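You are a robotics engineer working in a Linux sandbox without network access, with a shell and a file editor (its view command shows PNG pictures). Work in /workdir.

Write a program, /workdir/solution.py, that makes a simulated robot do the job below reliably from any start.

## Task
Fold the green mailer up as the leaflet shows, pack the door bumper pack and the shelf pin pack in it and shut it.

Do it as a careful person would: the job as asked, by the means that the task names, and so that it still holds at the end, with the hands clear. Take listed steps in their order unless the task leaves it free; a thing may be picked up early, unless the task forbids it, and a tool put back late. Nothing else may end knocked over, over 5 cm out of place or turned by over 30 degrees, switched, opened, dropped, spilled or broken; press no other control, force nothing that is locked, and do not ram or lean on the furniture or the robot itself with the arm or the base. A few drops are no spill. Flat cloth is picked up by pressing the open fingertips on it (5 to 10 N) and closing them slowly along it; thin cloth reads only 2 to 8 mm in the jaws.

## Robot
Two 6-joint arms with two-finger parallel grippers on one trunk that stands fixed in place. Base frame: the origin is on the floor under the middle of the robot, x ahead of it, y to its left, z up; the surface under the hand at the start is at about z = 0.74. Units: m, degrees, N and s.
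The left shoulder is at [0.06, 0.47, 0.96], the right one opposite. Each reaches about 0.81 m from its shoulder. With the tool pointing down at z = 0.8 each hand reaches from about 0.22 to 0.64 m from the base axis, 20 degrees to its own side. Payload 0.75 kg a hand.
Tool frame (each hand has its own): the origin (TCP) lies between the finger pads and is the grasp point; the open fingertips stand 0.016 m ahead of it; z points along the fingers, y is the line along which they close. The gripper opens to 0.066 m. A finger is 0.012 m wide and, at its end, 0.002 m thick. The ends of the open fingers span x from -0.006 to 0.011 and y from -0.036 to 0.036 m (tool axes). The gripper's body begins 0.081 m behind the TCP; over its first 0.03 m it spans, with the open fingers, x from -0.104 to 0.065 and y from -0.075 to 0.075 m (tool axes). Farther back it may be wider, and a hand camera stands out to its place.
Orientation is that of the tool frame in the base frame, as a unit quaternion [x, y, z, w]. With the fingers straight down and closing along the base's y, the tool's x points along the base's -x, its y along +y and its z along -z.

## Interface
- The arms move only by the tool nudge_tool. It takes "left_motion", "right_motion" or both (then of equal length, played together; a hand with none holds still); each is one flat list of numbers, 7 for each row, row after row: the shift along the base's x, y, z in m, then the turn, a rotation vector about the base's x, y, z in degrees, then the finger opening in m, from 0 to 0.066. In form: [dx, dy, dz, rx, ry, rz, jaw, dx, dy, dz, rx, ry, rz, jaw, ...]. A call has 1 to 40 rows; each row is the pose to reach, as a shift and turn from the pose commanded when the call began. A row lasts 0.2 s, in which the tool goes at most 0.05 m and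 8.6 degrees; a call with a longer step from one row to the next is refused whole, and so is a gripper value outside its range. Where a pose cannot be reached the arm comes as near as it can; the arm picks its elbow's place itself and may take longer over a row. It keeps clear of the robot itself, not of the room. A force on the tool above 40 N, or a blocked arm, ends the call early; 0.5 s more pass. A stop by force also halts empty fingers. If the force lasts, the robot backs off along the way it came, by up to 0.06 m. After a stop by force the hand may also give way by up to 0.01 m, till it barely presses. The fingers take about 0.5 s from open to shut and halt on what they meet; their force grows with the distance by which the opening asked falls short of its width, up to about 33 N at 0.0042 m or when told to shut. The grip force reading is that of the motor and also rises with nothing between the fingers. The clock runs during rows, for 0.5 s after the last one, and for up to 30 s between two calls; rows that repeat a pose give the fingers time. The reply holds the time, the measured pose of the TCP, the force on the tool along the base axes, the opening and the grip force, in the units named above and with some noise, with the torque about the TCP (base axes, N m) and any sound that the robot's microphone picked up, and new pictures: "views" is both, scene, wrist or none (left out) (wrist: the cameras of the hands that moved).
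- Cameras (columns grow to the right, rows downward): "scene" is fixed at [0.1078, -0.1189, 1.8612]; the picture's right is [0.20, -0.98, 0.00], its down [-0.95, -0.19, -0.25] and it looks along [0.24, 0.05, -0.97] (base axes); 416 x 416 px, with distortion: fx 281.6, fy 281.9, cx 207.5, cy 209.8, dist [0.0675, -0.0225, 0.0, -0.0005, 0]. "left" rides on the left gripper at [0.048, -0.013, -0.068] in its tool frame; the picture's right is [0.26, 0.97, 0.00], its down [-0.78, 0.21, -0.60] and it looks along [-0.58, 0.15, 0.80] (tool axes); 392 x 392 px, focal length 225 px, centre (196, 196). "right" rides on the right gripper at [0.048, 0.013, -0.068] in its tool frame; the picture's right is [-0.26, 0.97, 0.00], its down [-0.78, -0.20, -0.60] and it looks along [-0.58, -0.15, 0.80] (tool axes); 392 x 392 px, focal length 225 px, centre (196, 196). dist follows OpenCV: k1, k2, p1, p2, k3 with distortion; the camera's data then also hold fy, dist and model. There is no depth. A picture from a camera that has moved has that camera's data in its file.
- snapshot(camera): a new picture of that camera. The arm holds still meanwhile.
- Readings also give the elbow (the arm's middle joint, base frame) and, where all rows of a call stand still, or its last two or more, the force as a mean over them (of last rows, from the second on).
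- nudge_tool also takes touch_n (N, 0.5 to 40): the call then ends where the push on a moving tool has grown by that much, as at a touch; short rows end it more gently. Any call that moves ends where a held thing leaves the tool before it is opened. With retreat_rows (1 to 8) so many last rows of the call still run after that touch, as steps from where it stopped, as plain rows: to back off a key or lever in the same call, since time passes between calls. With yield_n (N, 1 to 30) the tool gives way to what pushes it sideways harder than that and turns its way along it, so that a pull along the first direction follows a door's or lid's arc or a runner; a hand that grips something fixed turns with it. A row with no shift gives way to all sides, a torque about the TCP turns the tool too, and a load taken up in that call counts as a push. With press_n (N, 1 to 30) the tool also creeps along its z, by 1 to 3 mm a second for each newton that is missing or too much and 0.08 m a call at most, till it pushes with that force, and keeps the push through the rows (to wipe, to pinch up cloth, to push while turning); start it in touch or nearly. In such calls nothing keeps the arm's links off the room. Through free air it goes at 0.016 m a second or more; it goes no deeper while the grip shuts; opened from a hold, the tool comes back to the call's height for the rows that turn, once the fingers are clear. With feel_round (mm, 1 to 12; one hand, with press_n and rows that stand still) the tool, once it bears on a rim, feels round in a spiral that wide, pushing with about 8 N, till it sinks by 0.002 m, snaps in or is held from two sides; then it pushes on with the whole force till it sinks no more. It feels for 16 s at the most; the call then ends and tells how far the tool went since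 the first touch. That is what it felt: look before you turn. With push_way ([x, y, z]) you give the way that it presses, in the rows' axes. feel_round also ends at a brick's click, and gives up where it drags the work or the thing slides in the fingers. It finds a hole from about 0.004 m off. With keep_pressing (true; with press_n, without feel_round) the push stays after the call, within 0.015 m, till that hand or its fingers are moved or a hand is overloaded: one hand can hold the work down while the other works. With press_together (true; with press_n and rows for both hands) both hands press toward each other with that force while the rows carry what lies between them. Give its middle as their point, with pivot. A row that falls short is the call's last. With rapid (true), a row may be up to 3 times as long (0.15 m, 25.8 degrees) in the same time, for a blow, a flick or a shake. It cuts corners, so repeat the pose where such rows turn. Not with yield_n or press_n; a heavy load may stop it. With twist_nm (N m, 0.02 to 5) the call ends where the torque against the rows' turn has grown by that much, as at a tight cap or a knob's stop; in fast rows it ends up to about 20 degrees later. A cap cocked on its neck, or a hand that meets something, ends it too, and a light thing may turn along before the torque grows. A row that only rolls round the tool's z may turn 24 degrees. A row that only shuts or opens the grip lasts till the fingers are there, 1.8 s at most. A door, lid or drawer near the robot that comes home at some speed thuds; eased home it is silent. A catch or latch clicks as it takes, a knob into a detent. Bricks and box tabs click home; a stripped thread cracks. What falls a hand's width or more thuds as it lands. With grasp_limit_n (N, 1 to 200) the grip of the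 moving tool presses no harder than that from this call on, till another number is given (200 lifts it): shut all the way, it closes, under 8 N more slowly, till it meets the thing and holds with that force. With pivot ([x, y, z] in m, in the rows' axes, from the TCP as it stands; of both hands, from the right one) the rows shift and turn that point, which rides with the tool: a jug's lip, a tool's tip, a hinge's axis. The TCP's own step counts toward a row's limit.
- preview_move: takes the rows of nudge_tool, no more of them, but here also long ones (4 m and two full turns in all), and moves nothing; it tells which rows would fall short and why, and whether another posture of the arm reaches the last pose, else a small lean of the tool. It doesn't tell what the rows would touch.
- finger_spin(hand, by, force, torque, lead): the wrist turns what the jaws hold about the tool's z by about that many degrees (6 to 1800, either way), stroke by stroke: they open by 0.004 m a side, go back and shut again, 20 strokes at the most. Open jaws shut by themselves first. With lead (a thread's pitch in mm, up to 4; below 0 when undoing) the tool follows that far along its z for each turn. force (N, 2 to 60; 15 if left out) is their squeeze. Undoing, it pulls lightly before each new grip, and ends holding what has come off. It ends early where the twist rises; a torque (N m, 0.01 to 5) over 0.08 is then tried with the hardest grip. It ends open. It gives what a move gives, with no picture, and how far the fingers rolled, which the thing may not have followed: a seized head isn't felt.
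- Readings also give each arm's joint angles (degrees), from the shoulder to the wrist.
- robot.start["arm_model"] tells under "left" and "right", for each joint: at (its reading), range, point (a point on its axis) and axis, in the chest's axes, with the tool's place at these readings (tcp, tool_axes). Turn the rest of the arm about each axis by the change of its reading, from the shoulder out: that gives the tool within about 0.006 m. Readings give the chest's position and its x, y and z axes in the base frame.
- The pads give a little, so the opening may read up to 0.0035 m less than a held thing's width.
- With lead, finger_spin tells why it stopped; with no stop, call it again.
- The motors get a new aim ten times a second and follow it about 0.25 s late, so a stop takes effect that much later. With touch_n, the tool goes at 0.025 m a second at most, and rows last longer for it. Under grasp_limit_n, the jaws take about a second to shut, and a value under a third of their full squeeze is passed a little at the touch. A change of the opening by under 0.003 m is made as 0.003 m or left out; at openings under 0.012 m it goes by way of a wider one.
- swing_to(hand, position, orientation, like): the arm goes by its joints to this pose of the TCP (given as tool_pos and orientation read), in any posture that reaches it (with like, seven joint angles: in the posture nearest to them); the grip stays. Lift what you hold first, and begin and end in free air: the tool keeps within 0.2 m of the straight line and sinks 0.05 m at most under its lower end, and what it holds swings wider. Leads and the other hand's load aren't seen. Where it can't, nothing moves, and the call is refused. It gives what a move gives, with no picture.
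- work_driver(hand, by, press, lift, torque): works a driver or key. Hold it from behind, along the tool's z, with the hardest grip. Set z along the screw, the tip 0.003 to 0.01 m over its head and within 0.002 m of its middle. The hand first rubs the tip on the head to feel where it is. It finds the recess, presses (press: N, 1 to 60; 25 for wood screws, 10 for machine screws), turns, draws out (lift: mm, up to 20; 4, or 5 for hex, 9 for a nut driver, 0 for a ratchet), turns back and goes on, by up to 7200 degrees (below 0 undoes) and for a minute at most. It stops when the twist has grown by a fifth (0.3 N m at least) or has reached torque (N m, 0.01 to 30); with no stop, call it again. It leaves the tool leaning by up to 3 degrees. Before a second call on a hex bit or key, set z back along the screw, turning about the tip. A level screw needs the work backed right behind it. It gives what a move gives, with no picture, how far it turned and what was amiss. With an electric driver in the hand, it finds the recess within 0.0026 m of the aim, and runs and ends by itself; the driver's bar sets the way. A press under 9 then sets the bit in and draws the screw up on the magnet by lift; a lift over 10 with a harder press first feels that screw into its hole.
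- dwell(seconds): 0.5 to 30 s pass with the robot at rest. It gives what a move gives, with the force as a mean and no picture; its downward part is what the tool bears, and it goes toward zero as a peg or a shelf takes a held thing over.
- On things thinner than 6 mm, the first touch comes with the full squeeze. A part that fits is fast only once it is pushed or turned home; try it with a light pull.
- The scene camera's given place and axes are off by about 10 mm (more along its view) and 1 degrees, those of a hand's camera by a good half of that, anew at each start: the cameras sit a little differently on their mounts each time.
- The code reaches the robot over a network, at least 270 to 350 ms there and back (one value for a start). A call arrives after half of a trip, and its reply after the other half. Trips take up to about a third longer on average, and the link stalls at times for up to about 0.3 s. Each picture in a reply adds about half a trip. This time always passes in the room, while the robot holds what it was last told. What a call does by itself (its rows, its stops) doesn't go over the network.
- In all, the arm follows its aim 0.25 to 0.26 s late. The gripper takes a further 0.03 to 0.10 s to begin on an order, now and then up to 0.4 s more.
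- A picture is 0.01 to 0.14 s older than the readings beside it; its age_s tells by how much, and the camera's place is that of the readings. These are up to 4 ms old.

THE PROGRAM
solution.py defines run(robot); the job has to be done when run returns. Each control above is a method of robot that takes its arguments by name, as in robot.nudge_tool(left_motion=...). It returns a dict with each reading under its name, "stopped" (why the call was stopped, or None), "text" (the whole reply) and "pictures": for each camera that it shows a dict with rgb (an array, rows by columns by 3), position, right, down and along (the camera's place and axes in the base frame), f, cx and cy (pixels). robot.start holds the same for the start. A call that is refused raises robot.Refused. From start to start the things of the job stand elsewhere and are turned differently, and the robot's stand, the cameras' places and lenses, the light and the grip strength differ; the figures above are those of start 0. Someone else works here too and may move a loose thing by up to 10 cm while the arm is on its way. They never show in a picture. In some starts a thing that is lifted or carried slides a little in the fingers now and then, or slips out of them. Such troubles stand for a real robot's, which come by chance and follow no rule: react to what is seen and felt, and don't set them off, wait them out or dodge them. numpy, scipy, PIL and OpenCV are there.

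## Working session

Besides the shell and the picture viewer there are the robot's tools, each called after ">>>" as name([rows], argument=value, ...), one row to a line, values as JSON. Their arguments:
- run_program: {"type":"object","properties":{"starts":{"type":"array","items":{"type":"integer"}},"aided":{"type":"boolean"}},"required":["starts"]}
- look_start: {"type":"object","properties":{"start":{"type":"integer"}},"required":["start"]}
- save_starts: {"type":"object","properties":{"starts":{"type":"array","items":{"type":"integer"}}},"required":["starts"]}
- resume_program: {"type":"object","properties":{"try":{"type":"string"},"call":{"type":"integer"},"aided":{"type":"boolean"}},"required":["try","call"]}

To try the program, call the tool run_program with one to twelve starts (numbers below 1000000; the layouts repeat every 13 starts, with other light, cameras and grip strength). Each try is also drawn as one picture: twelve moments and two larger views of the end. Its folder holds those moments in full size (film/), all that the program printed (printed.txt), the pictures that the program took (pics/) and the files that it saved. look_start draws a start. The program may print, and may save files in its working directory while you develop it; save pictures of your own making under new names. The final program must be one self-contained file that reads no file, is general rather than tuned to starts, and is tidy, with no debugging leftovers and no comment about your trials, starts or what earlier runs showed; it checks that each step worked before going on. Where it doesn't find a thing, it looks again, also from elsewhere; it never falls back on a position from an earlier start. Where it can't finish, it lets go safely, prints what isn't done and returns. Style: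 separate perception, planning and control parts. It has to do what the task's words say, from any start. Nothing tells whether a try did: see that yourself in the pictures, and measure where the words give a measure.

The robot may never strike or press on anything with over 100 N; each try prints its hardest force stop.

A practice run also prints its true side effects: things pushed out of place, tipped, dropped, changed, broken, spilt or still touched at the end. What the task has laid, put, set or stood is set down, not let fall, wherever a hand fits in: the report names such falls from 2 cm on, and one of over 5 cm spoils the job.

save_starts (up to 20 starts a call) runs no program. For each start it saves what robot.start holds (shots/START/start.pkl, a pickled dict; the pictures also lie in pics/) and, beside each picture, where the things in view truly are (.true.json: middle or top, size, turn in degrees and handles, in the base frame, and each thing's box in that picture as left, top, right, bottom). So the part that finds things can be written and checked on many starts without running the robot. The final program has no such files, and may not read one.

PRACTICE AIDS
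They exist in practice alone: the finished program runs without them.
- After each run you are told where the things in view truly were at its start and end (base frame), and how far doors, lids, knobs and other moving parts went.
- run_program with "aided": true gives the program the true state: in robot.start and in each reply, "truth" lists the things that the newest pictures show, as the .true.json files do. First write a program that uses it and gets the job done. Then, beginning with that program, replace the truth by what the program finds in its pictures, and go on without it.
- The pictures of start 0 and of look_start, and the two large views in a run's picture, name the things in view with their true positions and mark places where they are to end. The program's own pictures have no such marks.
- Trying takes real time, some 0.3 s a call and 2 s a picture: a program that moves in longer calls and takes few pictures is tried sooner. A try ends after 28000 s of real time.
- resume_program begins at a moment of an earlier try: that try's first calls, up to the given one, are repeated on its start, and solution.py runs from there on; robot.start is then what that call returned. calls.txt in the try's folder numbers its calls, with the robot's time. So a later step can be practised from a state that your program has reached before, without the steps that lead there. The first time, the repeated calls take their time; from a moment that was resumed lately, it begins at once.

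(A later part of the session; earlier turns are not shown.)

```bash
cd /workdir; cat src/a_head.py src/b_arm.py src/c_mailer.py
```

```text
"""Folds the green mailer, packs the two packs in it and shuts it.

Lengths are in mm, angles of card and tool in degrees, joint angles in radians.
The parts: geometry, perception, planning, control, and the job itself.
"""
import re
from contextlib import suppress
from itertools import product

import cv2
import numpy as np
from scipy.ndimage import map_coordinates
from scipy.optimize import least_squares
from scipy.spatial.transform import Rotation

HANDS = ('left', 'right')
SIDE = {'left': -1.0, 'right': 1.0}
OTHER = {'left': 'right', 'right': 'left'}
TABLE = 740.0
X, Y, Z = np.eye(3)


class Trouble(Exception):
    """A step did not go as planned."""


# ======================================================================= geometry

def sind(angle):
    return np.sin(np.radians(angle))


def cosd(angle):
    return np.cos(np.radians(angle))


def wrap(angle, period=360.0):
    return (angle + period / 2) % period - period / 2


def unit(vector):
    vector = np.asarray(vector, float)
    return vector / np.linalg.norm(vector, axis=-1, keepdims=True)


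def turn(vector):
    """Rotation matrix of a rotation vector in radians."""
    angle = float(np.sqrt(np.dot(vector, vector)))
    if angle < 1e-12:
        return np.eye(3)
    x, y, z = np.asarray(vector) / angle
    cross = np.array([[0, -z, y], [z, 0, -x], [-y, x, 0]])
    return np.eye(3) + np.sin(angle) * cross + (1 - np.cos(angle)) * cross @ cross


def about(axis, angle):
    return turn(np.radians(angle) * np.asarray(axis, float))


def turn_between(start, end):
    """Rotation vector (radians, base axes) that takes one orientation to the other."""
    return Rotation.from_matrix(end @ start.T).as_rotvec()


def tool_axes(along, camera_side):
    """Tool orientation with the fingers along one direction and the camera toward another."""
    z = unit(along)
    x = unit(camera_side - z * np.dot(camera_side, z))
    return np.c_[x, np.cross(z, x), z]


SHOULDER = {'left': np.array([60.0, 470.0, 960.0]), 'right': np.array([60.0, -470.0, 960.0])}
UPPER_ARM, FOREARM, WRIST_TO_TCP, TCP_TO_TIP = np.array([60.0, 0.0, 300.0]), 300.0, 199.4, 16.0
JOINT_LOW = np.radians([-170, -100, 6, -165, 8, -170])
JOINT_HIGH = np.radians([170, 67, 172, 165, 120, 170])
OPEN = 66.0
GRIPPER = np.array([corner for box in (((-30, 12), (-76, 76), (-81, -105)), ((30, 62), (-26, 26), (-70, -95)),
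                                       ((-104, -30), (-21, 21), (-95, -140)))
                    for corner in product(*(np.linspace(*span, 5) for span in box))])
SHELF_FRONT, SHELF_TOP = 160.0, 830.0


def arm_links(hand, q):
    """Joint axes, elbow, wrist and tool orientation at these joint angles."""
    side = SIDE[hand]
    axes = turn(side * q[0] * Z) @ turn(q[1] * Y)
    pitch = axes[:, 1]
    elbow = SHOULDER[hand] + axes @ UPPER_ARM
    axes = axes @ turn(q[2] * Y)
    forearm = axes[:, 2]
    axes = axes @ turn(side * q[3] * Z) @ turn(q[4] * Y)
    joints = np.array([side * Z, pitch, pitch, side * forearm, axes[:, 1], side * axes[:, 2]])
    return joints, elbow, elbow + FOREARM * forearm, axes @ turn(side * q[5] * Z)


def forward(hand, q):
    """Place of the TCP and orientation of the tool."""
    _, _, wrist, axes = arm_links(hand, q)
    return wrist + WRIST_TO_TCP * axes[:, 2], axes


def inverse(hand, tcp, axes, near=None):
    """Joint angles for a TCP pose (wrist bent forward, or nearest to `near`); None if too far."""
    side = SIDE[hand]
    wrist = tcp - WRIST_TO_TCP * axes[:, 2] - SHOULDER[hand]
    upper, crank = np.linalg.norm(UPPER_ARM), np.arctan2(UPPER_ARM[0], UPPER_ARM[2])
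    cosine = (wrist @ wrist - upper ** 2 - FOREARM ** 2) / (2 * upper * FOREARM)
    if abs(cosine) >= 1:
        return None
    waist, bend = np.arctan2(wrist[1], wrist[0]), np.arccos(cosine)
    lift = (np.arctan2(np.hypot(*wrist[:2]), wrist[2]) - crank
            - np.arctan2(FOREARM * np.sin(bend), upper + FOREARM * cosine))
    rest = (turn(waist * Z) @ turn((lift + bend + crank) * Y)).T @ axes
    choices = [np.array([side * waist, lift, bend + crank,
                         side * np.arctan2(way * rest[1, 2], way * rest[0, 2]),
                         way * np.arccos(np.clip(rest[2, 2], -1, 1)),
                         side * np.arctan2(way * rest[2, 1], -way * rest[2, 0])]) for way in (1, -1)]
    return choices[0] if near is None else min(choices, key=lambda q: np.abs(q - near).sum())


def shelf_gap(hand, q):
    """How far the gripper's body stays from the robot's own shelf, which overhangs the table."""
    tcp, axes = forward(hand, q)
    x, _, z = (tcp + GRIPPER @ axes.T).T
    return np.hypot(np.maximum(x - SHELF_FRONT, 0), np.maximum(z - SHELF_TOP, 0)).min()


def jacobian(hand, q, point):
    """Motion of a point on the tool (3 rows) and turn of the tool (3 rows) by each joint."""
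    joints, elbow, wrist, _ = arm_links(hand, q)
    pivots = np.array([SHOULDER[hand], SHOULDER[hand], elbow, wrist, wrist, wrist])
    return np.c_[np.cross(joints, point - pivots), joints].T


def weight_sag(hand, q):
    """How far the arm's own weight turns each soft joint."""
    joints, elbow, wrist, axes = arm_links(hand, q)
    upper, fore, along, across = (-np.cross(joints, lever)[:, 2] for lever in (
        (elbow - SHOULDER[hand]) / 1000, (wrist - elbow) / 1000, axes[:, 2], axes[:, 0]))
    return np.radians([0, 3.9 * upper[1] + fore[1] + 0.42 * along[1], 1.7 * fore[2] + 0.03 * along[2],
                       0.48 * along[3], 0.53 * along[4], -0.28 * across[5]])


def read_joints(reply, hand):
    """Joint angles of a reply, refined by the finer reading of the tool's place."""
    q = np.radians(np.delete(reply[hand + '_joint angles'], 2))
    tcp = 1000 * np.array(reply[hand + '_tool_pos'])
    slope = jacobian(hand, q, tcp)[:3]
    return q + slope.T @ np.linalg.solve(slope @ slope.T + 2e3 * np.eye(3), tcp - forward(hand, q)[0])


class Calibration:
    """How one arm and its camera truly stand, against what the readings say."""

    def __init__(self, hand, values=None):
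        self.hand = hand
        self.values = np.zeros(15) if values is None else values
        self.joints, self.base = np.radians(self.values[:6]), self.values[6:9]
        self.mount, self.tilt = self.values[9:12], np.radians(self.values[12:])

    def tip(self, q):
        """True place of the point between the fingertips, and true tool orientation."""
        tcp, axes = forward(self.hand, q + self.joints)
        return tcp + self.base + TCP_TO_TIP * axes[:, 2], axes

    def joints_for(self, tip, axes):
        """Joint readings at which the fingertips truly stand so; None if out of reach."""
        q = inverse(self.hand, tip - TCP_TO_TIP * axes[:, 2] - self.base, axes)
        if q is None or (q - self.joints < JOINT_LOW).any() or (q - self.joints > JOINT_HIGH).any():
            return None
        return q - self.joints


CARD = 3.0


class Panel:
    """A panel of the blank: it hangs on `parent` at `crease` mm from the blank's middle, toward `out`.

    Its outline is given as (distance from the crease, place along the crease).
    """

    def __init__(self, parent, out, crease, outline):
        self.parent, self.out, self.crease = parent, out, crease
        self.along = Y if out[0] else X
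        self.outline = np.array(outline, float)
        self.width = np.ptp(self.outline[self.outline[:, 0] == self.outline[:, 0].min(), 1])
        self.flat = (crease + self.outline[:, :1]) * out + self.outline[:, 1:] * self.along

    def cut_sides(self, panels):
        """The sides of the outline that are cut edges rather than creases, as pairs of corner numbers."""
        creases = [p for p in panels.values() if p.parent and self in (p, panels[p.parent])]
        sides = [(i - 1, i) for i in range(len(self.flat))]
        return np.array([side for side in sides if not any(
            np.abs(self.flat[list(side)] @ p.out - p.crease).max() < 1 for p in creases)], int).reshape(-1, 2)


def mirrored(half):
    return half + [(out, -along) for out, along in half[::-1]]


def blank():
    panels = {
        'base': Panel(None, Y, 0.0, mirrored([(-64, 103.2), (64, 103.2)])),
        'front': Panel('base', -Y, 64.0, mirrored([(0, 100), (62.6, 100), (62.6, 10), (55.5, 7), (52.6, 0.1)])),
        'back': Panel('base', Y, 64.0, mirrored([(0, 100), (62.8, 100)])),
        'lid': Panel('back', Y, 126.8, mirrored([(0, 92), (125.1, 92)])),
        'tuck': Panel('lid', Y, 251.9, mirrored([(0, 87), (37, 87), (45, 84.7), (53, 77.5), (55.8, 68)]))}
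    ear = [(0, 67.9), (57.6, 67.9), (60.4, 71), (60.4, 109), (35.1, 122.6), (0, 124.9)]
    wing = [(0, 130), (11, 132), (18, 136), (28, 144.5), (38, 156.5), (54.3, 181), (54.3, 225.5), (0, 244.6)]
    for hand in HANDS:
        out = SIDE[hand] * X
        panels.update({
            hand + ' front ear': Panel('front', out, 99.9, [(a, -b) for a, b in ear]),
            hand + ' back ear': Panel('back', out, 99.9, ear),
            hand + ' outer': Panel('base', out, 103.2, mirrored([(0, 65.3), (63.2, 65.3)])),
            hand + ' top': Panel(hand + ' outer', out, 166.4, mirrored([(0, 61.2), (6.7, 61.2)])),
            hand + ' inner': Panel(hand + ' top', out, 173.1, mirrored([(0, 61.2), (60.9, 58)])),
            hand + ' wing': Panel('lid', out, 92.0, wing)})
    return panels


PANELS = blank()
CREASES = tuple(PANELS)[1:]
CUT_SIDES = {name: panel.cut_sides(PANELS) for name, panel in PANELS.items()}
SLOTS = [(np.array([(95, 21, 0), (99.3, 21, 0), (99.3, 47.5, 0), (95, 47.5, 0)]) * (SIDE[hand], end, 0), hand)
         for hand in HANDS for end in (-1, 1)]


def side_angles(hand, outer, over):
    """The creases of a side whose outer wall is up so far and whose inner wall is turned `over` from it."""
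    return {hand + ' outer': outer, hand + ' top': over / 2, hand + ' inner': over / 2}


class Frame:
    """Where a panel is: its crease, the ways out from and along the crease, its inner face's normal."""

    def __init__(self, origin, out, along, normal):
        self.origin, self.out, self.along, self.normal = origin, out, along, normal

    def way(self, out=0.0, along=0.0, normal=0.0):
        return out * self.out + along * self.along + normal * self.normal

    def at(self, out=0.0, along=0.0, normal=0.0):
        return self.origin + self.way(out, along, normal)

    def bent(self, angle):
        """The same frame, folded about its crease by so much more."""
        return Frame(self.origin, self.way(cosd(angle), 0, sind(angle)), self.along,
                     self.way(-sind(angle), 0, cosd(angle)))


class Mailer:
    """The mailer's place on the table and the angle of each crease (0 is flat)."""

    def __init__(self, x, y, yaw, angles=None):
        self.x, self.y, self.yaw = self.place = np.array([x, y, yaw], float)
        self.angles = dict.fromkeys(CREASES, 0.0)
        self.angles.update(angles or {})
        self.right, self.back, _ = about(Z, yaw).T
        self.poses = {'base': (np.c_[self.right, self.back, Z], self.at(up=CARD / 2))}

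    def __getitem__(self, crease):
        return self.angles[crease]

    def over(self, hand):
        """How far the inner side wall is turned from the outer one."""
        return self[hand + ' top'] + self[hand + ' inner']

    def locked(self, hand):
        return self.over(hand) > 165 and self[hand + ' outer'] > 80

    def covered(self, name):
        return name.endswith('ear') and self.locked(name.split()[0])

    def fixed(self, name):
        """Whether locked side walls hold this crease."""
        if name in ('front', 'back'):
            return all(map(self.locked, HANDS))
        return name.split()[-1] in ('ear', 'outer', 'top', 'inner') and self.locked(name.split()[0])

    def folded(self, angles):
        return Mailer(self.x, self.y, self.yaw, {**self.angles, **angles})

    def placed(self, x, y, yaw):
        return Mailer(x, y, yaw, self.angles)

    def away(self, point):
        return np.hypot(self.x - point[0], self.y - point[1])

    def holds(self, point, margin=0.0):
        """Whether the walls stand and the point lies between them, or within the margin around them."""
        offset = point - self.at()
        return self.fixed('front') and abs(offset @ self.right) < 100 + margin and abs(offset @ self.back) < 64 + margin

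    def off(self, place):
        """How far the mailer is from lying at that place; a degree of turn counts as 3 mm."""
        return max(self.away(place), 3 * abs(wrap(self.yaw - place[2])))

    def way(self, right=0.0, back=0.0, up=0.0):
        return right * self.right + back * self.back + up * Z

    def at(self, right=0.0, back=0.0, up=0.0):
        """A point given from the middle of the base and the table's top."""
        return np.array([self.x, self.y, TABLE]) + self.way(right, back, up)

    def pose(self, name):
        """Rotation and shift that take a panel from the flat blank's axes to its place."""
        if name not in self.poses:
            panel = PANELS[name]
            axes, shift = self.pose(panel.parent)
            bent = axes @ about([panel.out[1], -panel.out[0], 0], self.angles[name])
            self.poses[name] = bent, shift + (axes - bent) @ panel.out * panel.crease
        return self.poses[name]

    def frame(self, name, angle=None):
        """A panel's frame, as it stands or with its own crease at the given angle."""
        panel, (axes, shift) = PANELS[name], self.pose(name)
        frame = Frame(shift + axes @ panel.out * panel.crease, axes @ panel.out, axes @ panel.along, axes[:, 2])
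        return frame if angle is None else frame.bent(angle - self.angles[name])

    def corners(self, name):
        axes, shift = self.pose(name)
        return PANELS[name].flat @ axes.T + shift


class Pack:
    """One of the two packs; `foot` lies under its middle, at the height of its lowest corner."""

    SIZES = {'door bumper pack': np.array([90.0, 50.0, 18.0]), 'shelf pin pack': np.array([75.0, 45.0, 18.0])}

    def __init__(self, name, x, y, yaw, floor=TABLE, pitch=0.0, roll=0.0):
        self.name, self.size, self.foot, self.yaw = name, self.SIZES[name], np.array([x, y, floor]), yaw
        self.axes = about(Z, yaw) @ about(Y, pitch) @ about(X, roll)
        self.flat = abs(self.axes[2, 2]) > cosd(15)

    def corners(self):
        box = (np.array(list(product((-0.5, 0.5), repeat=3))) * self.size) @ self.axes.T
        return box + self.foot - box[:, 2].min() * Z

    def top(self):
        """The middle of its highest face, edge or corner."""
        corners = self.corners()
        return corners[corners[:, 2] > corners[:, 2].max() - 10].mean(0)
```

```bash
cd /workdir; cat src/e_plan.py
```

```text
# ======================================================================= planning

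class Goal:
    """A point on a hand's way. What is left out stays as it was; `push` is the force to exert."""

    def __init__(self, tip=None, axes=None, jaw=None, push=None):
        self.tip, self.axes, self.jaw, self.push = tip, axes, jaw, push

    def shifted(self, shift):
        return Goal(self.tip + shift, self.axes, self.jaw, self.push)


WALL_PLACE, LID_PLACE = (412.0, 85.0, -78.0), (335.0, 35.0, -90.0)
BOX_PLACE, PACKING_PLACE = (361.0, 80.0, -91.0), (351.0, -8.0, -85.0)
PACK_OF = {'left': 'shelf pin pack', 'right': 'door bumper pack'}
PARKING = {'left': (340.0, 450.0), 'right': (360.0, -375.0)}
DOWN, GRASP_HEIGHT, GRASP_LEAN = tool_axes(-Z, -X), 5.0, 10.0
SURVEY = {
    'left': [(66, 4, 122, -52, 51, -31), (57, 6, 117, 15, 40, 42), (42, 5, 126, 72, 27, 18), (11, 21, 144, 114, 77, 1),
             (19, 49, 65, 65, 75, 110), (26, 50, 64, 48, 108, -18), (29, 55, 43, 18, 108, -58)],
    'right': [(81, 19, 113, -80, 61, -35), (31, 47, 65, 70, 72, 93), (24, 30, 113, 104, 61, 58), (53, 0, 126, 75, 24, 37),
              (54, 19, 116, 49, 27, 16), (35, 52, 64, 57, 90, 21), (38, 54, 35, 13, 107, -68)]}
FRONT_HOLD, LID_HOLD, CRANK_HOLD = (-21, 28, -0.73, 0.27, -14), (30, 187, 0.35, -0.4, -100), (-14, 7, 0.09, -0.37, 54)
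FLAP_HOLD = (200, -15, 0.4, 0, -90)
EAR_CAMERA = {'front': -30, 'back': -50}
OVERFOLD = {'front': (150, 89, 162), 'back': (153, 84, 160), 'front ear': (147, 90, 165), 'back ear': (150, 90, 165),
            'tuck': (122, 71, 140), 'wing': (155, 91, 172)}
ASIDE = {'left': (-45, -4, -0.05, -0.02, 86), 'right': (42, -1, 0.14, -0.07, 86)}
LOCK_HOLD = {'left': (-21, 4, -0.35, -0.04, 34), 'right': (25, 12, 0.31, -0.32, 130)}
WING_HOLD = {'left': (0, 33, 0, -0.37, 91), 'right': (31, 8, 0.28, -0.28, 112)}
CATCH_LEAN, SCOOP_LEAN, SCOOP_FORCE, HOLD_FORCE, DRAG_FORCE, SLIDE_FORCE = 10.0, 24.0, 11.0, 25.0, 10.0, 7.0
CLOSE, FAR = 210.0, 330.0
PACK_GRIP, CARD_GRIP, SEAT_GRIP, FULL_GRIP, SEAT_FORCE, EAR_FORCE = 12.0, 18.0, 22.0, 200.0, 33.0, 6.0
STIFFNESS, KEPT, TABLE_FRICTION = 0.035, 0.56, 0.72
CRANK = [(0, 0, 45, 0), (20, 3, 35, 5), (45, 5, 10, 12), (65, 0, -5, 15), (80, -12, -5, 18), (95, -22, -5, 20),
         (108, -30, 0, 22), (118, -36, 0, 24)]
SIDE_RISE = [(0, 0, 4, 36), (8, 12, 20, 36), (30, 24, 20, 30), (55, 40, 20, 24), (78, 56, 20, 24)]


def between(stages, count):
    """Rows of numbers that run evenly through the stages, `count` rows to each."""
    stages = np.array(stages, float)
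    return [a + share * (b - a) for a, b in zip(stages, stages[1:]) for share in np.arange(1, count + 1) / count]


def leaning(toward, lean, camera_side):
    """Fingers down, with the wrist leaning that way."""
    return tool_axes(-Z * cosd(lean) - toward * sind(lean), camera_side)


def by_finger(point, axes, jaw, side, push=None):
    """The goal that puts the tip of the finger on that side at the point."""
    return Goal(point - jaw / 2 * axes[:, 1] * np.sign(axes[:, 1] @ side), axes, jaw, push)


def outward(hand):
    return -SIDE[hand] * Y


def viewing(hand, target, toward, distance, camera_side=-X):
    """The open hand's camera looks at the target from that direction, past the fingertips."""
    ray = unit([-0.31, -0.08 * SIDE[hand], 0.95])
    axes = tool_axes(-toward, camera_side) @ tool_axes(ray, X).T
    return Goal(target + distance * unit(toward) - axes @ [48, 13 * SIDE[hand], -84], axes, OPEN, 0 * Z)


def overviews(mailer, hand, distance):
    """One camera looks from over the mailer and one from its front, each from its own side; the best poses first."""
    x, y, _ = np.clip(mailer.at(45 * SIDE[hand]), (280, -130, 0), (440, 220, 0))
    return [viewing(hand, np.array([x, y, TABLE + 30]), Z + more * (0.42 * outward(hand) - (0.48 if hand == 'left' else 0.08) * X), distance)
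            for more in (1, 1.3, 1.7, 2.2)]


def close_ups(hand, spot, distance):
    """Poses that look at a spot on the table from above, or else more from the shoulder's side."""
    return [viewing(hand, spot, Z + lean * unit((SHOULDER[hand] - spot) * (1, 1, 0)), distance) for lean in (0.25, 0, 0.5, 0.8, 1.2, -0.3)]


def search_spots(hand):
    return [np.array([x, 0, TABLE]) + y * outward(hand) for y in (330, 480, 170, 20) for x in (280, 450)]


def drag_route(mailer, place):
    """Places of the flat blank on its way: sideways first, so that the lid stays away from the table's back, and a
    little too far, as the fingers slip."""
    start = np.array([mailer.x, mailer.y, place[2] + wrap(mailer.yaw - place[2])])
    end = place + np.clip((place - start) * (0.15, 0.15, 0.5), (-12, -12, -10), (12, 12, 10))
    stages = [start, (min(start[0], end[0]), *end[1:]), end] if mailer.away(place) > 50 and end[0] > start[0] + 20 else [start, end]
    return [mailer] + [mailer.placed(*stage) for stage in between(stages, 6)]


def drag_ways(route, hand):
    """Shut fingers ride on the flat side wall, best where they stay well within reach. They trail the wrist, lest
    friction dig them in."""
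    ways = []
    for (out, trail), right in product(((0.35, 0.3), (0.4, 0.15), (0.45, 0)), (122, 150, 200)):
        choices = [[mailer.at(right * SIDE[hand], back, CARD) for mailer in route] for back in (0, 15, -15, 30, -30, 45, -45)]
        spots = min(choices, key=lambda way: max(45, *(abs(spot[0] - 365) for spot in way)))
        axes = tool_axes(-Z - out * outward(hand) - trail * X * max(unit(spots[-1] - spots[-2])[0], 0), -X)
        ways.append([Goal(spots[0], axes, 0)] + [Goal(end, axes, push=DRAG_FORCE * (TABLE_FRICTION * unit(end - start) - Z))
                                                 for start, end in zip(spots, spots[1:])])
    return ways


def wall_pinch(mailer, hand, jaw=None):
    """Fingers astride the standing front wall."""
    return Goal(mailer.frame('front').at(42, 22 * SIDE[hand]), leaning(SIDE[hand] * mailer.right, 8, SIDE[hand] * mailer.right), jaw)


def on_rim(pack):
    return pack.flat and pack.foot[2] > TABLE + 45


def graspable(mailer, pack, hand):
    """Whether the pack lies flat with room for the fingers: clear of the box, on its rim, or at its place in it."""
    return pack.flat and (on_rim(pack) or not mailer.holds(pack.foot, 70)
                          or np.linalg.norm(pack.foot - pack_place(mailer, hand).tip) < 11)


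def by_box(mailer, pack):
    """Whether the pack lies outside the box, but so near that a hand which turns there would sweep through the lid."""
    return mailer.holds(pack.foot, 170) and not mailer.holds(pack.foot, 20)


def meets_lid(mailer, goal):
    """Whether the gripper's body would stand where the open lid and its wings are."""
    body = goal.tip + (GRIPPER - TCP_TO_TIP * Z) @ goal.axes.T - mailer.at()
    return ((np.abs(body @ mailer.right) < 106) & (np.abs(body @ mailer.back - 80) < 60)).any()


def pack_grasps(mailer, pack, hand):
    """The ways to take a pack by its long sides, the easiest first; the later ones tilt away from the robot."""
    camera, jaw = (mailer.back, pack.size[1] + 11) if mailer.holds(pack.foot, 20) else (0.6 * outward(hand) - X, OPEN)
    long_side = about(Z, pack.yaw) @ X
    long_side = long_side * np.sign(long_side @ camera + 1e-9)
    grasps = [Goal(pack.foot + max(GRASP_HEIGHT, 2.5 + jaw / 2 * sind(tilt)) * Z,
                   about(long_side * np.sign(long_side[1]), tilt) @ leaning(-way * long_side, GRASP_LEAN, way * long_side), jaw)
              for tilt in (0, 6, 10, 14) for way in (1, -1)]
    return [grasp for grasp in grasps if not (by_box(mailer, pack) and meets_lid(mailer, grasp))]


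def holding(mailer, right, back, lean_right, lean_back, camera):
    """Shut fingers on the base; the camera is turned by that angle from the right toward the back."""
    return Goal(mailer.at(right, back, CARD), tool_axes(-mailer.way(lean_right, lean_back, 1),
                                                        mailer.way(cosd(camera), sind(camera))), 0)


def overfold(name, bent, angle):
    """How far to bend a crease so that it springs back to where it should stand; farther where it has been bent to
    `bent` before and stands at `angle` only."""
    first, rest, most = OVERFOLD[name.split(' ', 1)[-1]]
    if bent is None or angle < 0.35 * bent:
        return bent or first
    return min(bent + np.clip((rest - angle) / KEPT, 0, 8), most)


def crease_moment(name, angle):
    """What it takes, in N mm, to bend a fresh crease so far."""
    return STIFFNESS * PANELS[name].width * np.sign(angle) * min(abs(angle), 0.43 * abs(angle) + 7)


class Scoop:
    """Raises the edge of a flap that lies on the table, so that the open hand's outer finger gets under it."""

    def __init__(self, mailer, name, along, camera_side):
        self.name, self.along, self.camera_side = name, along, camera_side
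        self.length, flat = PANELS[name].outline[:, 0].max(), mailer.folded(dict.fromkeys(CREASES, 0))
        self.flap, self.edge = flat.frame(name), mailer.frame(name).at(self.length, along)
        self.gap = self.edge[2] - TABLE - CARD / 2

    def at(self, frame, beyond=0.0, off=-1.0, push=None, lean=SCOOP_LEAN, jaw=OPEN):
        """The fingertip so far beyond the edge of the flap, as it stands in that frame."""
        return by_finger(frame.at(self.length + beyond, self.along, off),
                         leaning(self.flap.out, lean, self.camera_side), jaw, self.flap.out, push)

    def start(self):
        return self.at(self.flap, 4, lean=CATCH_LEAN)

    def engage(self):
        """Slides over the table up to the edge, and presses against it."""
        return [self.at(self.flap, -1, push=-SCOOP_FORCE * self.flap.out - 3 * Z, lean=CATCH_LEAN)] + [Goal()] * 6

    def lift(self):
        """Friction carries the edge up, quickly lest it creep off, till the crease takes a set; the finger lets go."""
        way = [self.at(self.flap.bent(angle), -1, push=-SCOOP_FORCE * self.flap.out + Z * angle / 25, lean=CATCH_LEAN + angle / 4)
               for angle in (0, 3, 10, 20, 31, 42, 45, 45, 45)]
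        return way + [self.at(self.flap.bent(40), 8, push=0 * Z), self.start().shifted(20 * Z)]

    def under(self, lean):
        """Down to the table, and in under the raised edge."""
        return [self.at(self.flap, beyond, off, push, lean) for beyond, off, push in (
            (6, 8, 0 * Z), (4, 0, -Z), (-3, 0, -Z - 2 * self.flap.out))]

    def bending(self, frame, angle, depth, lean=SCOOP_LEAN, jaw=OPEN):
        """So deep under the flap, with the force that bends its crease so far."""
        return self.at(frame, -depth, -2, crease_moment(self.name, angle) / (self.length - depth) * frame.normal, lean, jaw)

    def overfolding(self, first, top):
        """The finger carries the flap round, while the other one draws in out of the holding hand's way."""
        return [self.bending(self.flap.bent(angle), angle, min(angle / 2.5, 16), jaw=np.interp(angle, [70, 110], [OPEN, 32]))
                for angle in np.r_[first:top:7, top]]


def wing_pinch(mailer, hand, back, lid, wing, tilt, depth=13.0, off=0.0, jaw=None, push=None):
    """Fingers on a lid wing, pointing at its crease, with the mailer folded so."""
    frame = mailer.folded({'back': back, 'lid': lid, hand + ' wing': wing}).frame(hand + ' wing')
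    return Goal(frame.at(depth, 198, off), tool_axes(frame.way(-cosd(tilt), -sind(tilt)), -frame.along), jaw, push)


def crank(mailer, hand, back, lid, wing, tilt):
    """The pinch on the wing, with the force that bends both creases and one that holds the base down."""
    force = (crease_moment('back', back) - crease_moment('lid', lid)) / PANELS['back'].outline[:, 0].max()
    push = mailer.frame('back', back).way(-np.interp(back, [30, 65, 85, 118, 135, 155], [0, 5, 14, 16, 10, 5.5]), 0, force)
    return wing_pinch(mailer, hand, back, lid, wing, tilt, push=push + 0.1 * SIDE[hand] * min(push[2], 0) * mailer.right)


def crank_stages(back, top):
    """Back wall, lid, wing and tilt of the hand, from the back wall's angle on up to `top`."""
    stages = np.array(CRANK + [(top, -36 - 0.8 * (top - 118), 0, 24)])
    return [[np.interp(angle, stages[:, 0], column) for column in stages.T] for angle in np.r_[back:top:4.0, top]]


def wing_entry(mailer, hand, stage):
    """With one finger under the wing, the hand shuts on it."""
    return [wing_pinch(mailer, hand, *stage, off=max(jaw / 2 - 3, 0), jaw=jaw, push=0 * Z)
            for jaw in (66, 66, 58, 48, 36, 24, 12, 0, 0, 0)]


def under_wing(mailer, hand, stage):
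    """One finger goes under the wing of a lid that is off the table."""
    wing, axes = mailer.frame(hand + ' wing'), wing_pinch(mailer, hand, *stage).axes
    return [by_finger(wing.at(out, 198, off), axes, OPEN, -wing.normal) for out, off in ((72, -7), (40, -5))]


def ear_push(mailer, hand, wall, angle, share):
    """Shut fingers behind an ear at that angle, with that share of the force that bends it so far."""
    name, end, side = '%s %s ear' % (hand, wall), 1 if wall == 'back' else -1, SIDE[hand]
    ear = mailer.frame(name, angle)
    up = mailer.way(side * np.interp(angle, [45, 150], [1.2, 0.8]), -end * np.interp(angle, [110, 155], [0, 0.22]), 1)
    return Goal(ear.at(47, 80 * end, -5), tool_axes(-up, mailer.way(side * cosd(EAR_CAMERA[wall]), sind(EAR_CAMERA[wall]))), 0,
                share * crease_moment(name, max(angle, 20)) / 47 * ear.normal)


def ear_way(mailer, hand, wall, top):
    """Comes from outside, gets behind an ear and pushes it round to that angle."""
    first = min(mailer['%s %s ear' % (hand, wall)], 60) - 24
    way = [ear_push(mailer, hand, wall, angle, np.clip((angle - first - 24) / 30, 0, 1)) for angle in np.r_[first:top:9, top]]
    return [way[0].shifted(mailer.way(SIDE[hand] * 40, 0, 25) * (first < 0))] + way


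def ear_press(mailer, hand, wall, share, force):
    """Shut fingers on an ear's top edge, or on the side wall over it, that share of the way to where the ear stands
    square and its wall upright."""
    name = '%s %s ear' % (hand, wall)
    square = {wall: 93, name: min(mailer[name], 90 - 0.5 * max(mailer[name] - 95, 0))}
    ear = mailer.folded({crease: mailer[crease] + share * (angle - mailer[crease]) for crease, angle in square.items()}).frame(name)
    height = 128.5 if mailer.locked(hand) else 123
    return Goal(ear.at(28, height if wall == 'back' else -height), leaning(outward(hand), 8, -outward(hand)), 0, -force * Z)


def side_folded(mailer, hand, outer, over):
    return mailer.folded(side_angles(hand, outer, over))


def straddle(mailer, hand, outer, over, radius, lean, jaw=None):
    """One fingertip on the inner side wall's outer face; the other, unless `jaw` is given, on the outer wall's."""
    folded = side_folded(mailer, hand, outer, over)
    point, wall = folded.frame(hand + ' inner').at(radius, 0, -CARD / 2), folded.frame(hand + ' outer')
    out = SIDE[hand] * mailer.right
    axes = about(mailer.right, 7) @ leaning(out, lean, -mailer.back)
    if jaw is None:
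        jaw = (CARD / 2 + (point - wall.origin) @ wall.normal) / abs(axes[:, 1] @ wall.normal)
    return by_finger(point, axes, jaw, -out, -np.interp(outer + over, [140, 180, 225, 240], [0, 3, 3, 0]) * Z)


def side_ways(mailer, hand):
    """The way that raises a side wall from where it stands and tips its inner wall into the box, and the way that turns
    that one on down. An inner wall that has been over before is left alone till it has passed over the ears."""
    outer, over, level = mailer[hand + ' outer'] - 6, mailer.over(hand) - 6, (86, 92, 47, 28)
    if over > 55:
        rise = [(outer, min(over - 10, 82), 44, 28 + 0.8 * (86 - outer)), (84, 80, 47, 30), level]
        first = straddle(mailer, hand, *rise[0], OPEN)
        way = [first.shifted(-55 * first.axes[:, 2]), first]
    else:
        rise = [(outer, over, 48, 28, 56), (76, 60, 48, 28, 56), (*level, 62)]
        way = [straddle(mailer, hand, *rise[0])]
    stages = [level, (86, 105, 45, 22), (86.5, 126, 46.5, 12), (87, 148, 48, 2), (88, 156, 53, -3)]
    return (way + [straddle(mailer, hand, *row) for row in between(rise, 7)],
            [straddle(mailer, hand, *row) for row in between(stages, 5)])


def wall_grip(mailer, hand, lean):
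    """Fingers on both faces of the doubled side wall, leaning in over the box by that angle."""
    return straddle(mailer, hand, 90, 180, 48, -lean, 8)


def side_squeeze(mailer, hand, start, height, lean):
    """From `start`, the fingers shut on the side wall at that height. Meanwhile they lean in, so that the inner one
    lifts the tabs along the base and does not jam them."""
    shut, upright = wall_grip(mailer, hand, lean), wall_grip(mailer, hand, 0).axes
    end = np.r_[shut.tip[:2], height]
    return [Goal(start.tip + share * (end - start.tip), shut.axes, start.jaw + share * (8 - start.jaw), 0 * Z)
            for share in np.linspace(0.2, 1, 5)] + [Goal(end, jaw=0)] * 7 + [Goal(axes=upright)] * 3


def top_press(mailer, hand):
    """Shut fingers on the top of a side wall."""
    return Goal(mailer.at(99.5 * SIDE[hand], 0, 68), leaning(outward(hand), 8, -outward(hand)), 0)


def tuck_pinch(mailer, lid, tuck, depth=22.0, jaw=None):
    """The left hand's fingers on the tuck flap from the side, so deep, with lid and flap at those angles."""
    flap = mailer.folded({'lid': lid, 'tuck': tuck}).frame('tuck')
    return Goal(flap.at(35, depth - 87), tool_axes(flap.along, flap.out), jaw)


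def wing_push(mailer, hand, angle, radius, play, share):
    """From the side: one fingertip on the outer face of a wing at that angle, with that share of the force that bends
    it; the other is `play` behind the lid, which gives way a little."""
    mailer = mailer.folded({'lid': mailer['lid'] + share * np.interp(angle, [0, 30, 60, 95], [0, 5, 5, 0])})
    flat, wing = mailer.frame(hand + ' wing', 0), mailer.frame(hand + ' wing', angle)
    point = wing.at(radius, 186, -CARD / 2)
    jaw = np.clip((point - flat.origin) @ flat.normal + CARD / 2 + play, 12, OPEN)
    axes = tool_axes(flat.way(-1, 0, -np.interp(angle, [20, 120], [0.4, 0])), -flat.along)
    return by_finger(point, axes, jaw, flat.normal, -share * crease_moment(hand + ' wing', angle) / radius * max(sind(angle), 0) * flat.out)


def wing_ways(mailer, hand, top):
    """The way that folds a wing over to `top`, and the way back, slow enough that it does not snap open."""
    first, top = min(mailer[hand + ' wing'], 70) - 35, min(top, 166)
    return ([wing_push(mailer, hand, angle, 44, np.interp(angle, [110, 134], [20, 0]), 1) for angle in np.r_[first:top:8, top]],
            [wing_push(mailer, hand, angle, 41, 5, 0) for angle in np.arange(min(top, 160) - 4, 66, -6)])


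def corner_grip(mailer, lid, tuck, play=0.0, out=0.0):
    """The left hand's fingers astride the crease between lid and tuck flap, always on the same two spots, so that they
    bend it by shutting. `play` takes the front finger off the flap, `out` takes both back from the crease."""
    folded = mailer.folded({'lid': lid, 'tuck': tuck})
    point = folded.frame('lid').at(85, -60, -CARD / 2)
    across = folded.frame('tuck').at(32, -60, -CARD / 2) - point
    up, tilt = np.cross(unit(across), mailer.right), np.interp(lid, [-40, 10, 40, 56], [72, 52, 32, 22])
    axes = tool_axes(mailer.right * sind(tilt) - up * cosd(tilt), -mailer.right)
    return by_finger(point + (6 * sind(tilt) + out) * up, axes, min(np.linalg.norm(across) + play, OPEN), -across)


def tucking_way(mailer):
    """Pinches the tuck flap in and takes the lid down till the flap's edge is behind the front wall: quickly and ever
    tighter, as the fingers creep toward the crease."""
    stages = [(10, mailer['tuck']), (30, 104), (43, 122), (70, 128)]
    return [corner_grip(mailer, *row) for row in between(stages, 6)]


def lid_press(mailer, lid):
    """One finger of the left hand on the lid and the other in the air before it."""
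    point, up = mailer.frame('lid', lid).at(85, -60, -CARD / 2), mailer.way(0, -sind(10), cosd(10))
    return by_finger(point + 2 * up, tool_axes(mailer.right * sind(22) - up * cosd(22), -mailer.right), OPEN, mailer.back)


def wall_press(mailer):
    """Open fingers on the top edge of the front wall, leaning out of the lid's way."""
    return Goal(mailer.frame('front').at(64, 0, -0.5), leaning(-mailer.back, 17, mailer.back), 60)


def side_press(mailer, hand):
    """Shut fingers on the top of a side wall, leaning out of the way of the lid and the other hand."""
    out = SIDE[hand] * mailer.right
    return Goal(mailer.at(100.5 * SIDE[hand], -53, 68), leaning(out, 35, -out), 0)


def pack_place(mailer, hand):
    """The grasp on the hand's pack where that is to lie in the box."""
    return Goal(mailer.at(35 * SIDE[hand], 4, CARD + GRASP_HEIGHT), leaning(-mailer.back, GRASP_LEAN, mailer.back))


def pack_route(mailer, pack, hand):
    """A pack stays low till it is beside the box; then it goes over the side wall, just in front of the lid's wing."""
    place = pack_place(mailer, hand)
    back = min(((mailer.corners(hand + ' wing') - place.tip) @ mailer.back).min() - pack.size[0] / 2 - 17, 0)
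    stages = [(165, back, 20), (135, back, 84), (0, back, 84), (0, 0, 76)]
    first = 1 if on_rim(pack) else 3 if mailer.holds(pack.foot) else 0
    return [place.shifted(mailer.way(right * SIDE[hand], back, up)) for right, back, up in stages[first:]]


def pack_slides(mailer, pack, hand):
    """Ways on which shut fingers on a pack's top slide it or tip it flat. In the box, a flat one goes to its place and
    any other toward the far end; outside, it goes toward the table's side."""
    top = pack.top() - 6 * Z * (not pack.flat)
    if mailer.holds(pack.foot):
        end = pack_place(mailer, hand).tip if pack.flat else mailer.at(-40 * np.sign((top - mailer.at()) @ mailer.right))
        way = (end - top) * (1, 1, 0)
        choices = [leaning(unit((mailer.at(right * SIDE[hand], -150) - top) * (1, 1, 0)), 15, mailer.back) for right in (0, 200)]
    else:
        way = 110 * unit(np.r_[PARKING[hand], top[2]] - top)
        choices = [leaning(toward, lean, camera) for camera in (-X, outward(hand), -outward(hand))
                   for toward in (unit(way), X) for lean in (20, 30, 40)]
    push = SLIDE_FORCE * (0.5 * unit(way) - Z) * (1 if pack.flat else 0.5)
    return [[Goal(top, axes, 0), Goal(top, axes, push=push * Z), Goal(top + way, axes, push=push)] for axes in choices]


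def in_box(mailer, pack, hand):
    """Whether the pack lies under the lid, clear of the wings and the tuck flap; the first one leaves room for the other."""
    right, back, up = np.array([mailer.right, mailer.back, Z]) @ (pack.corners() - mailer.at()).T
    return (-86 < right.min() and right.max() < (10 if hand == HANDS[0] else 86)
            and -54 < back.min() and back.max() < 68 and up.max() < 58)
```

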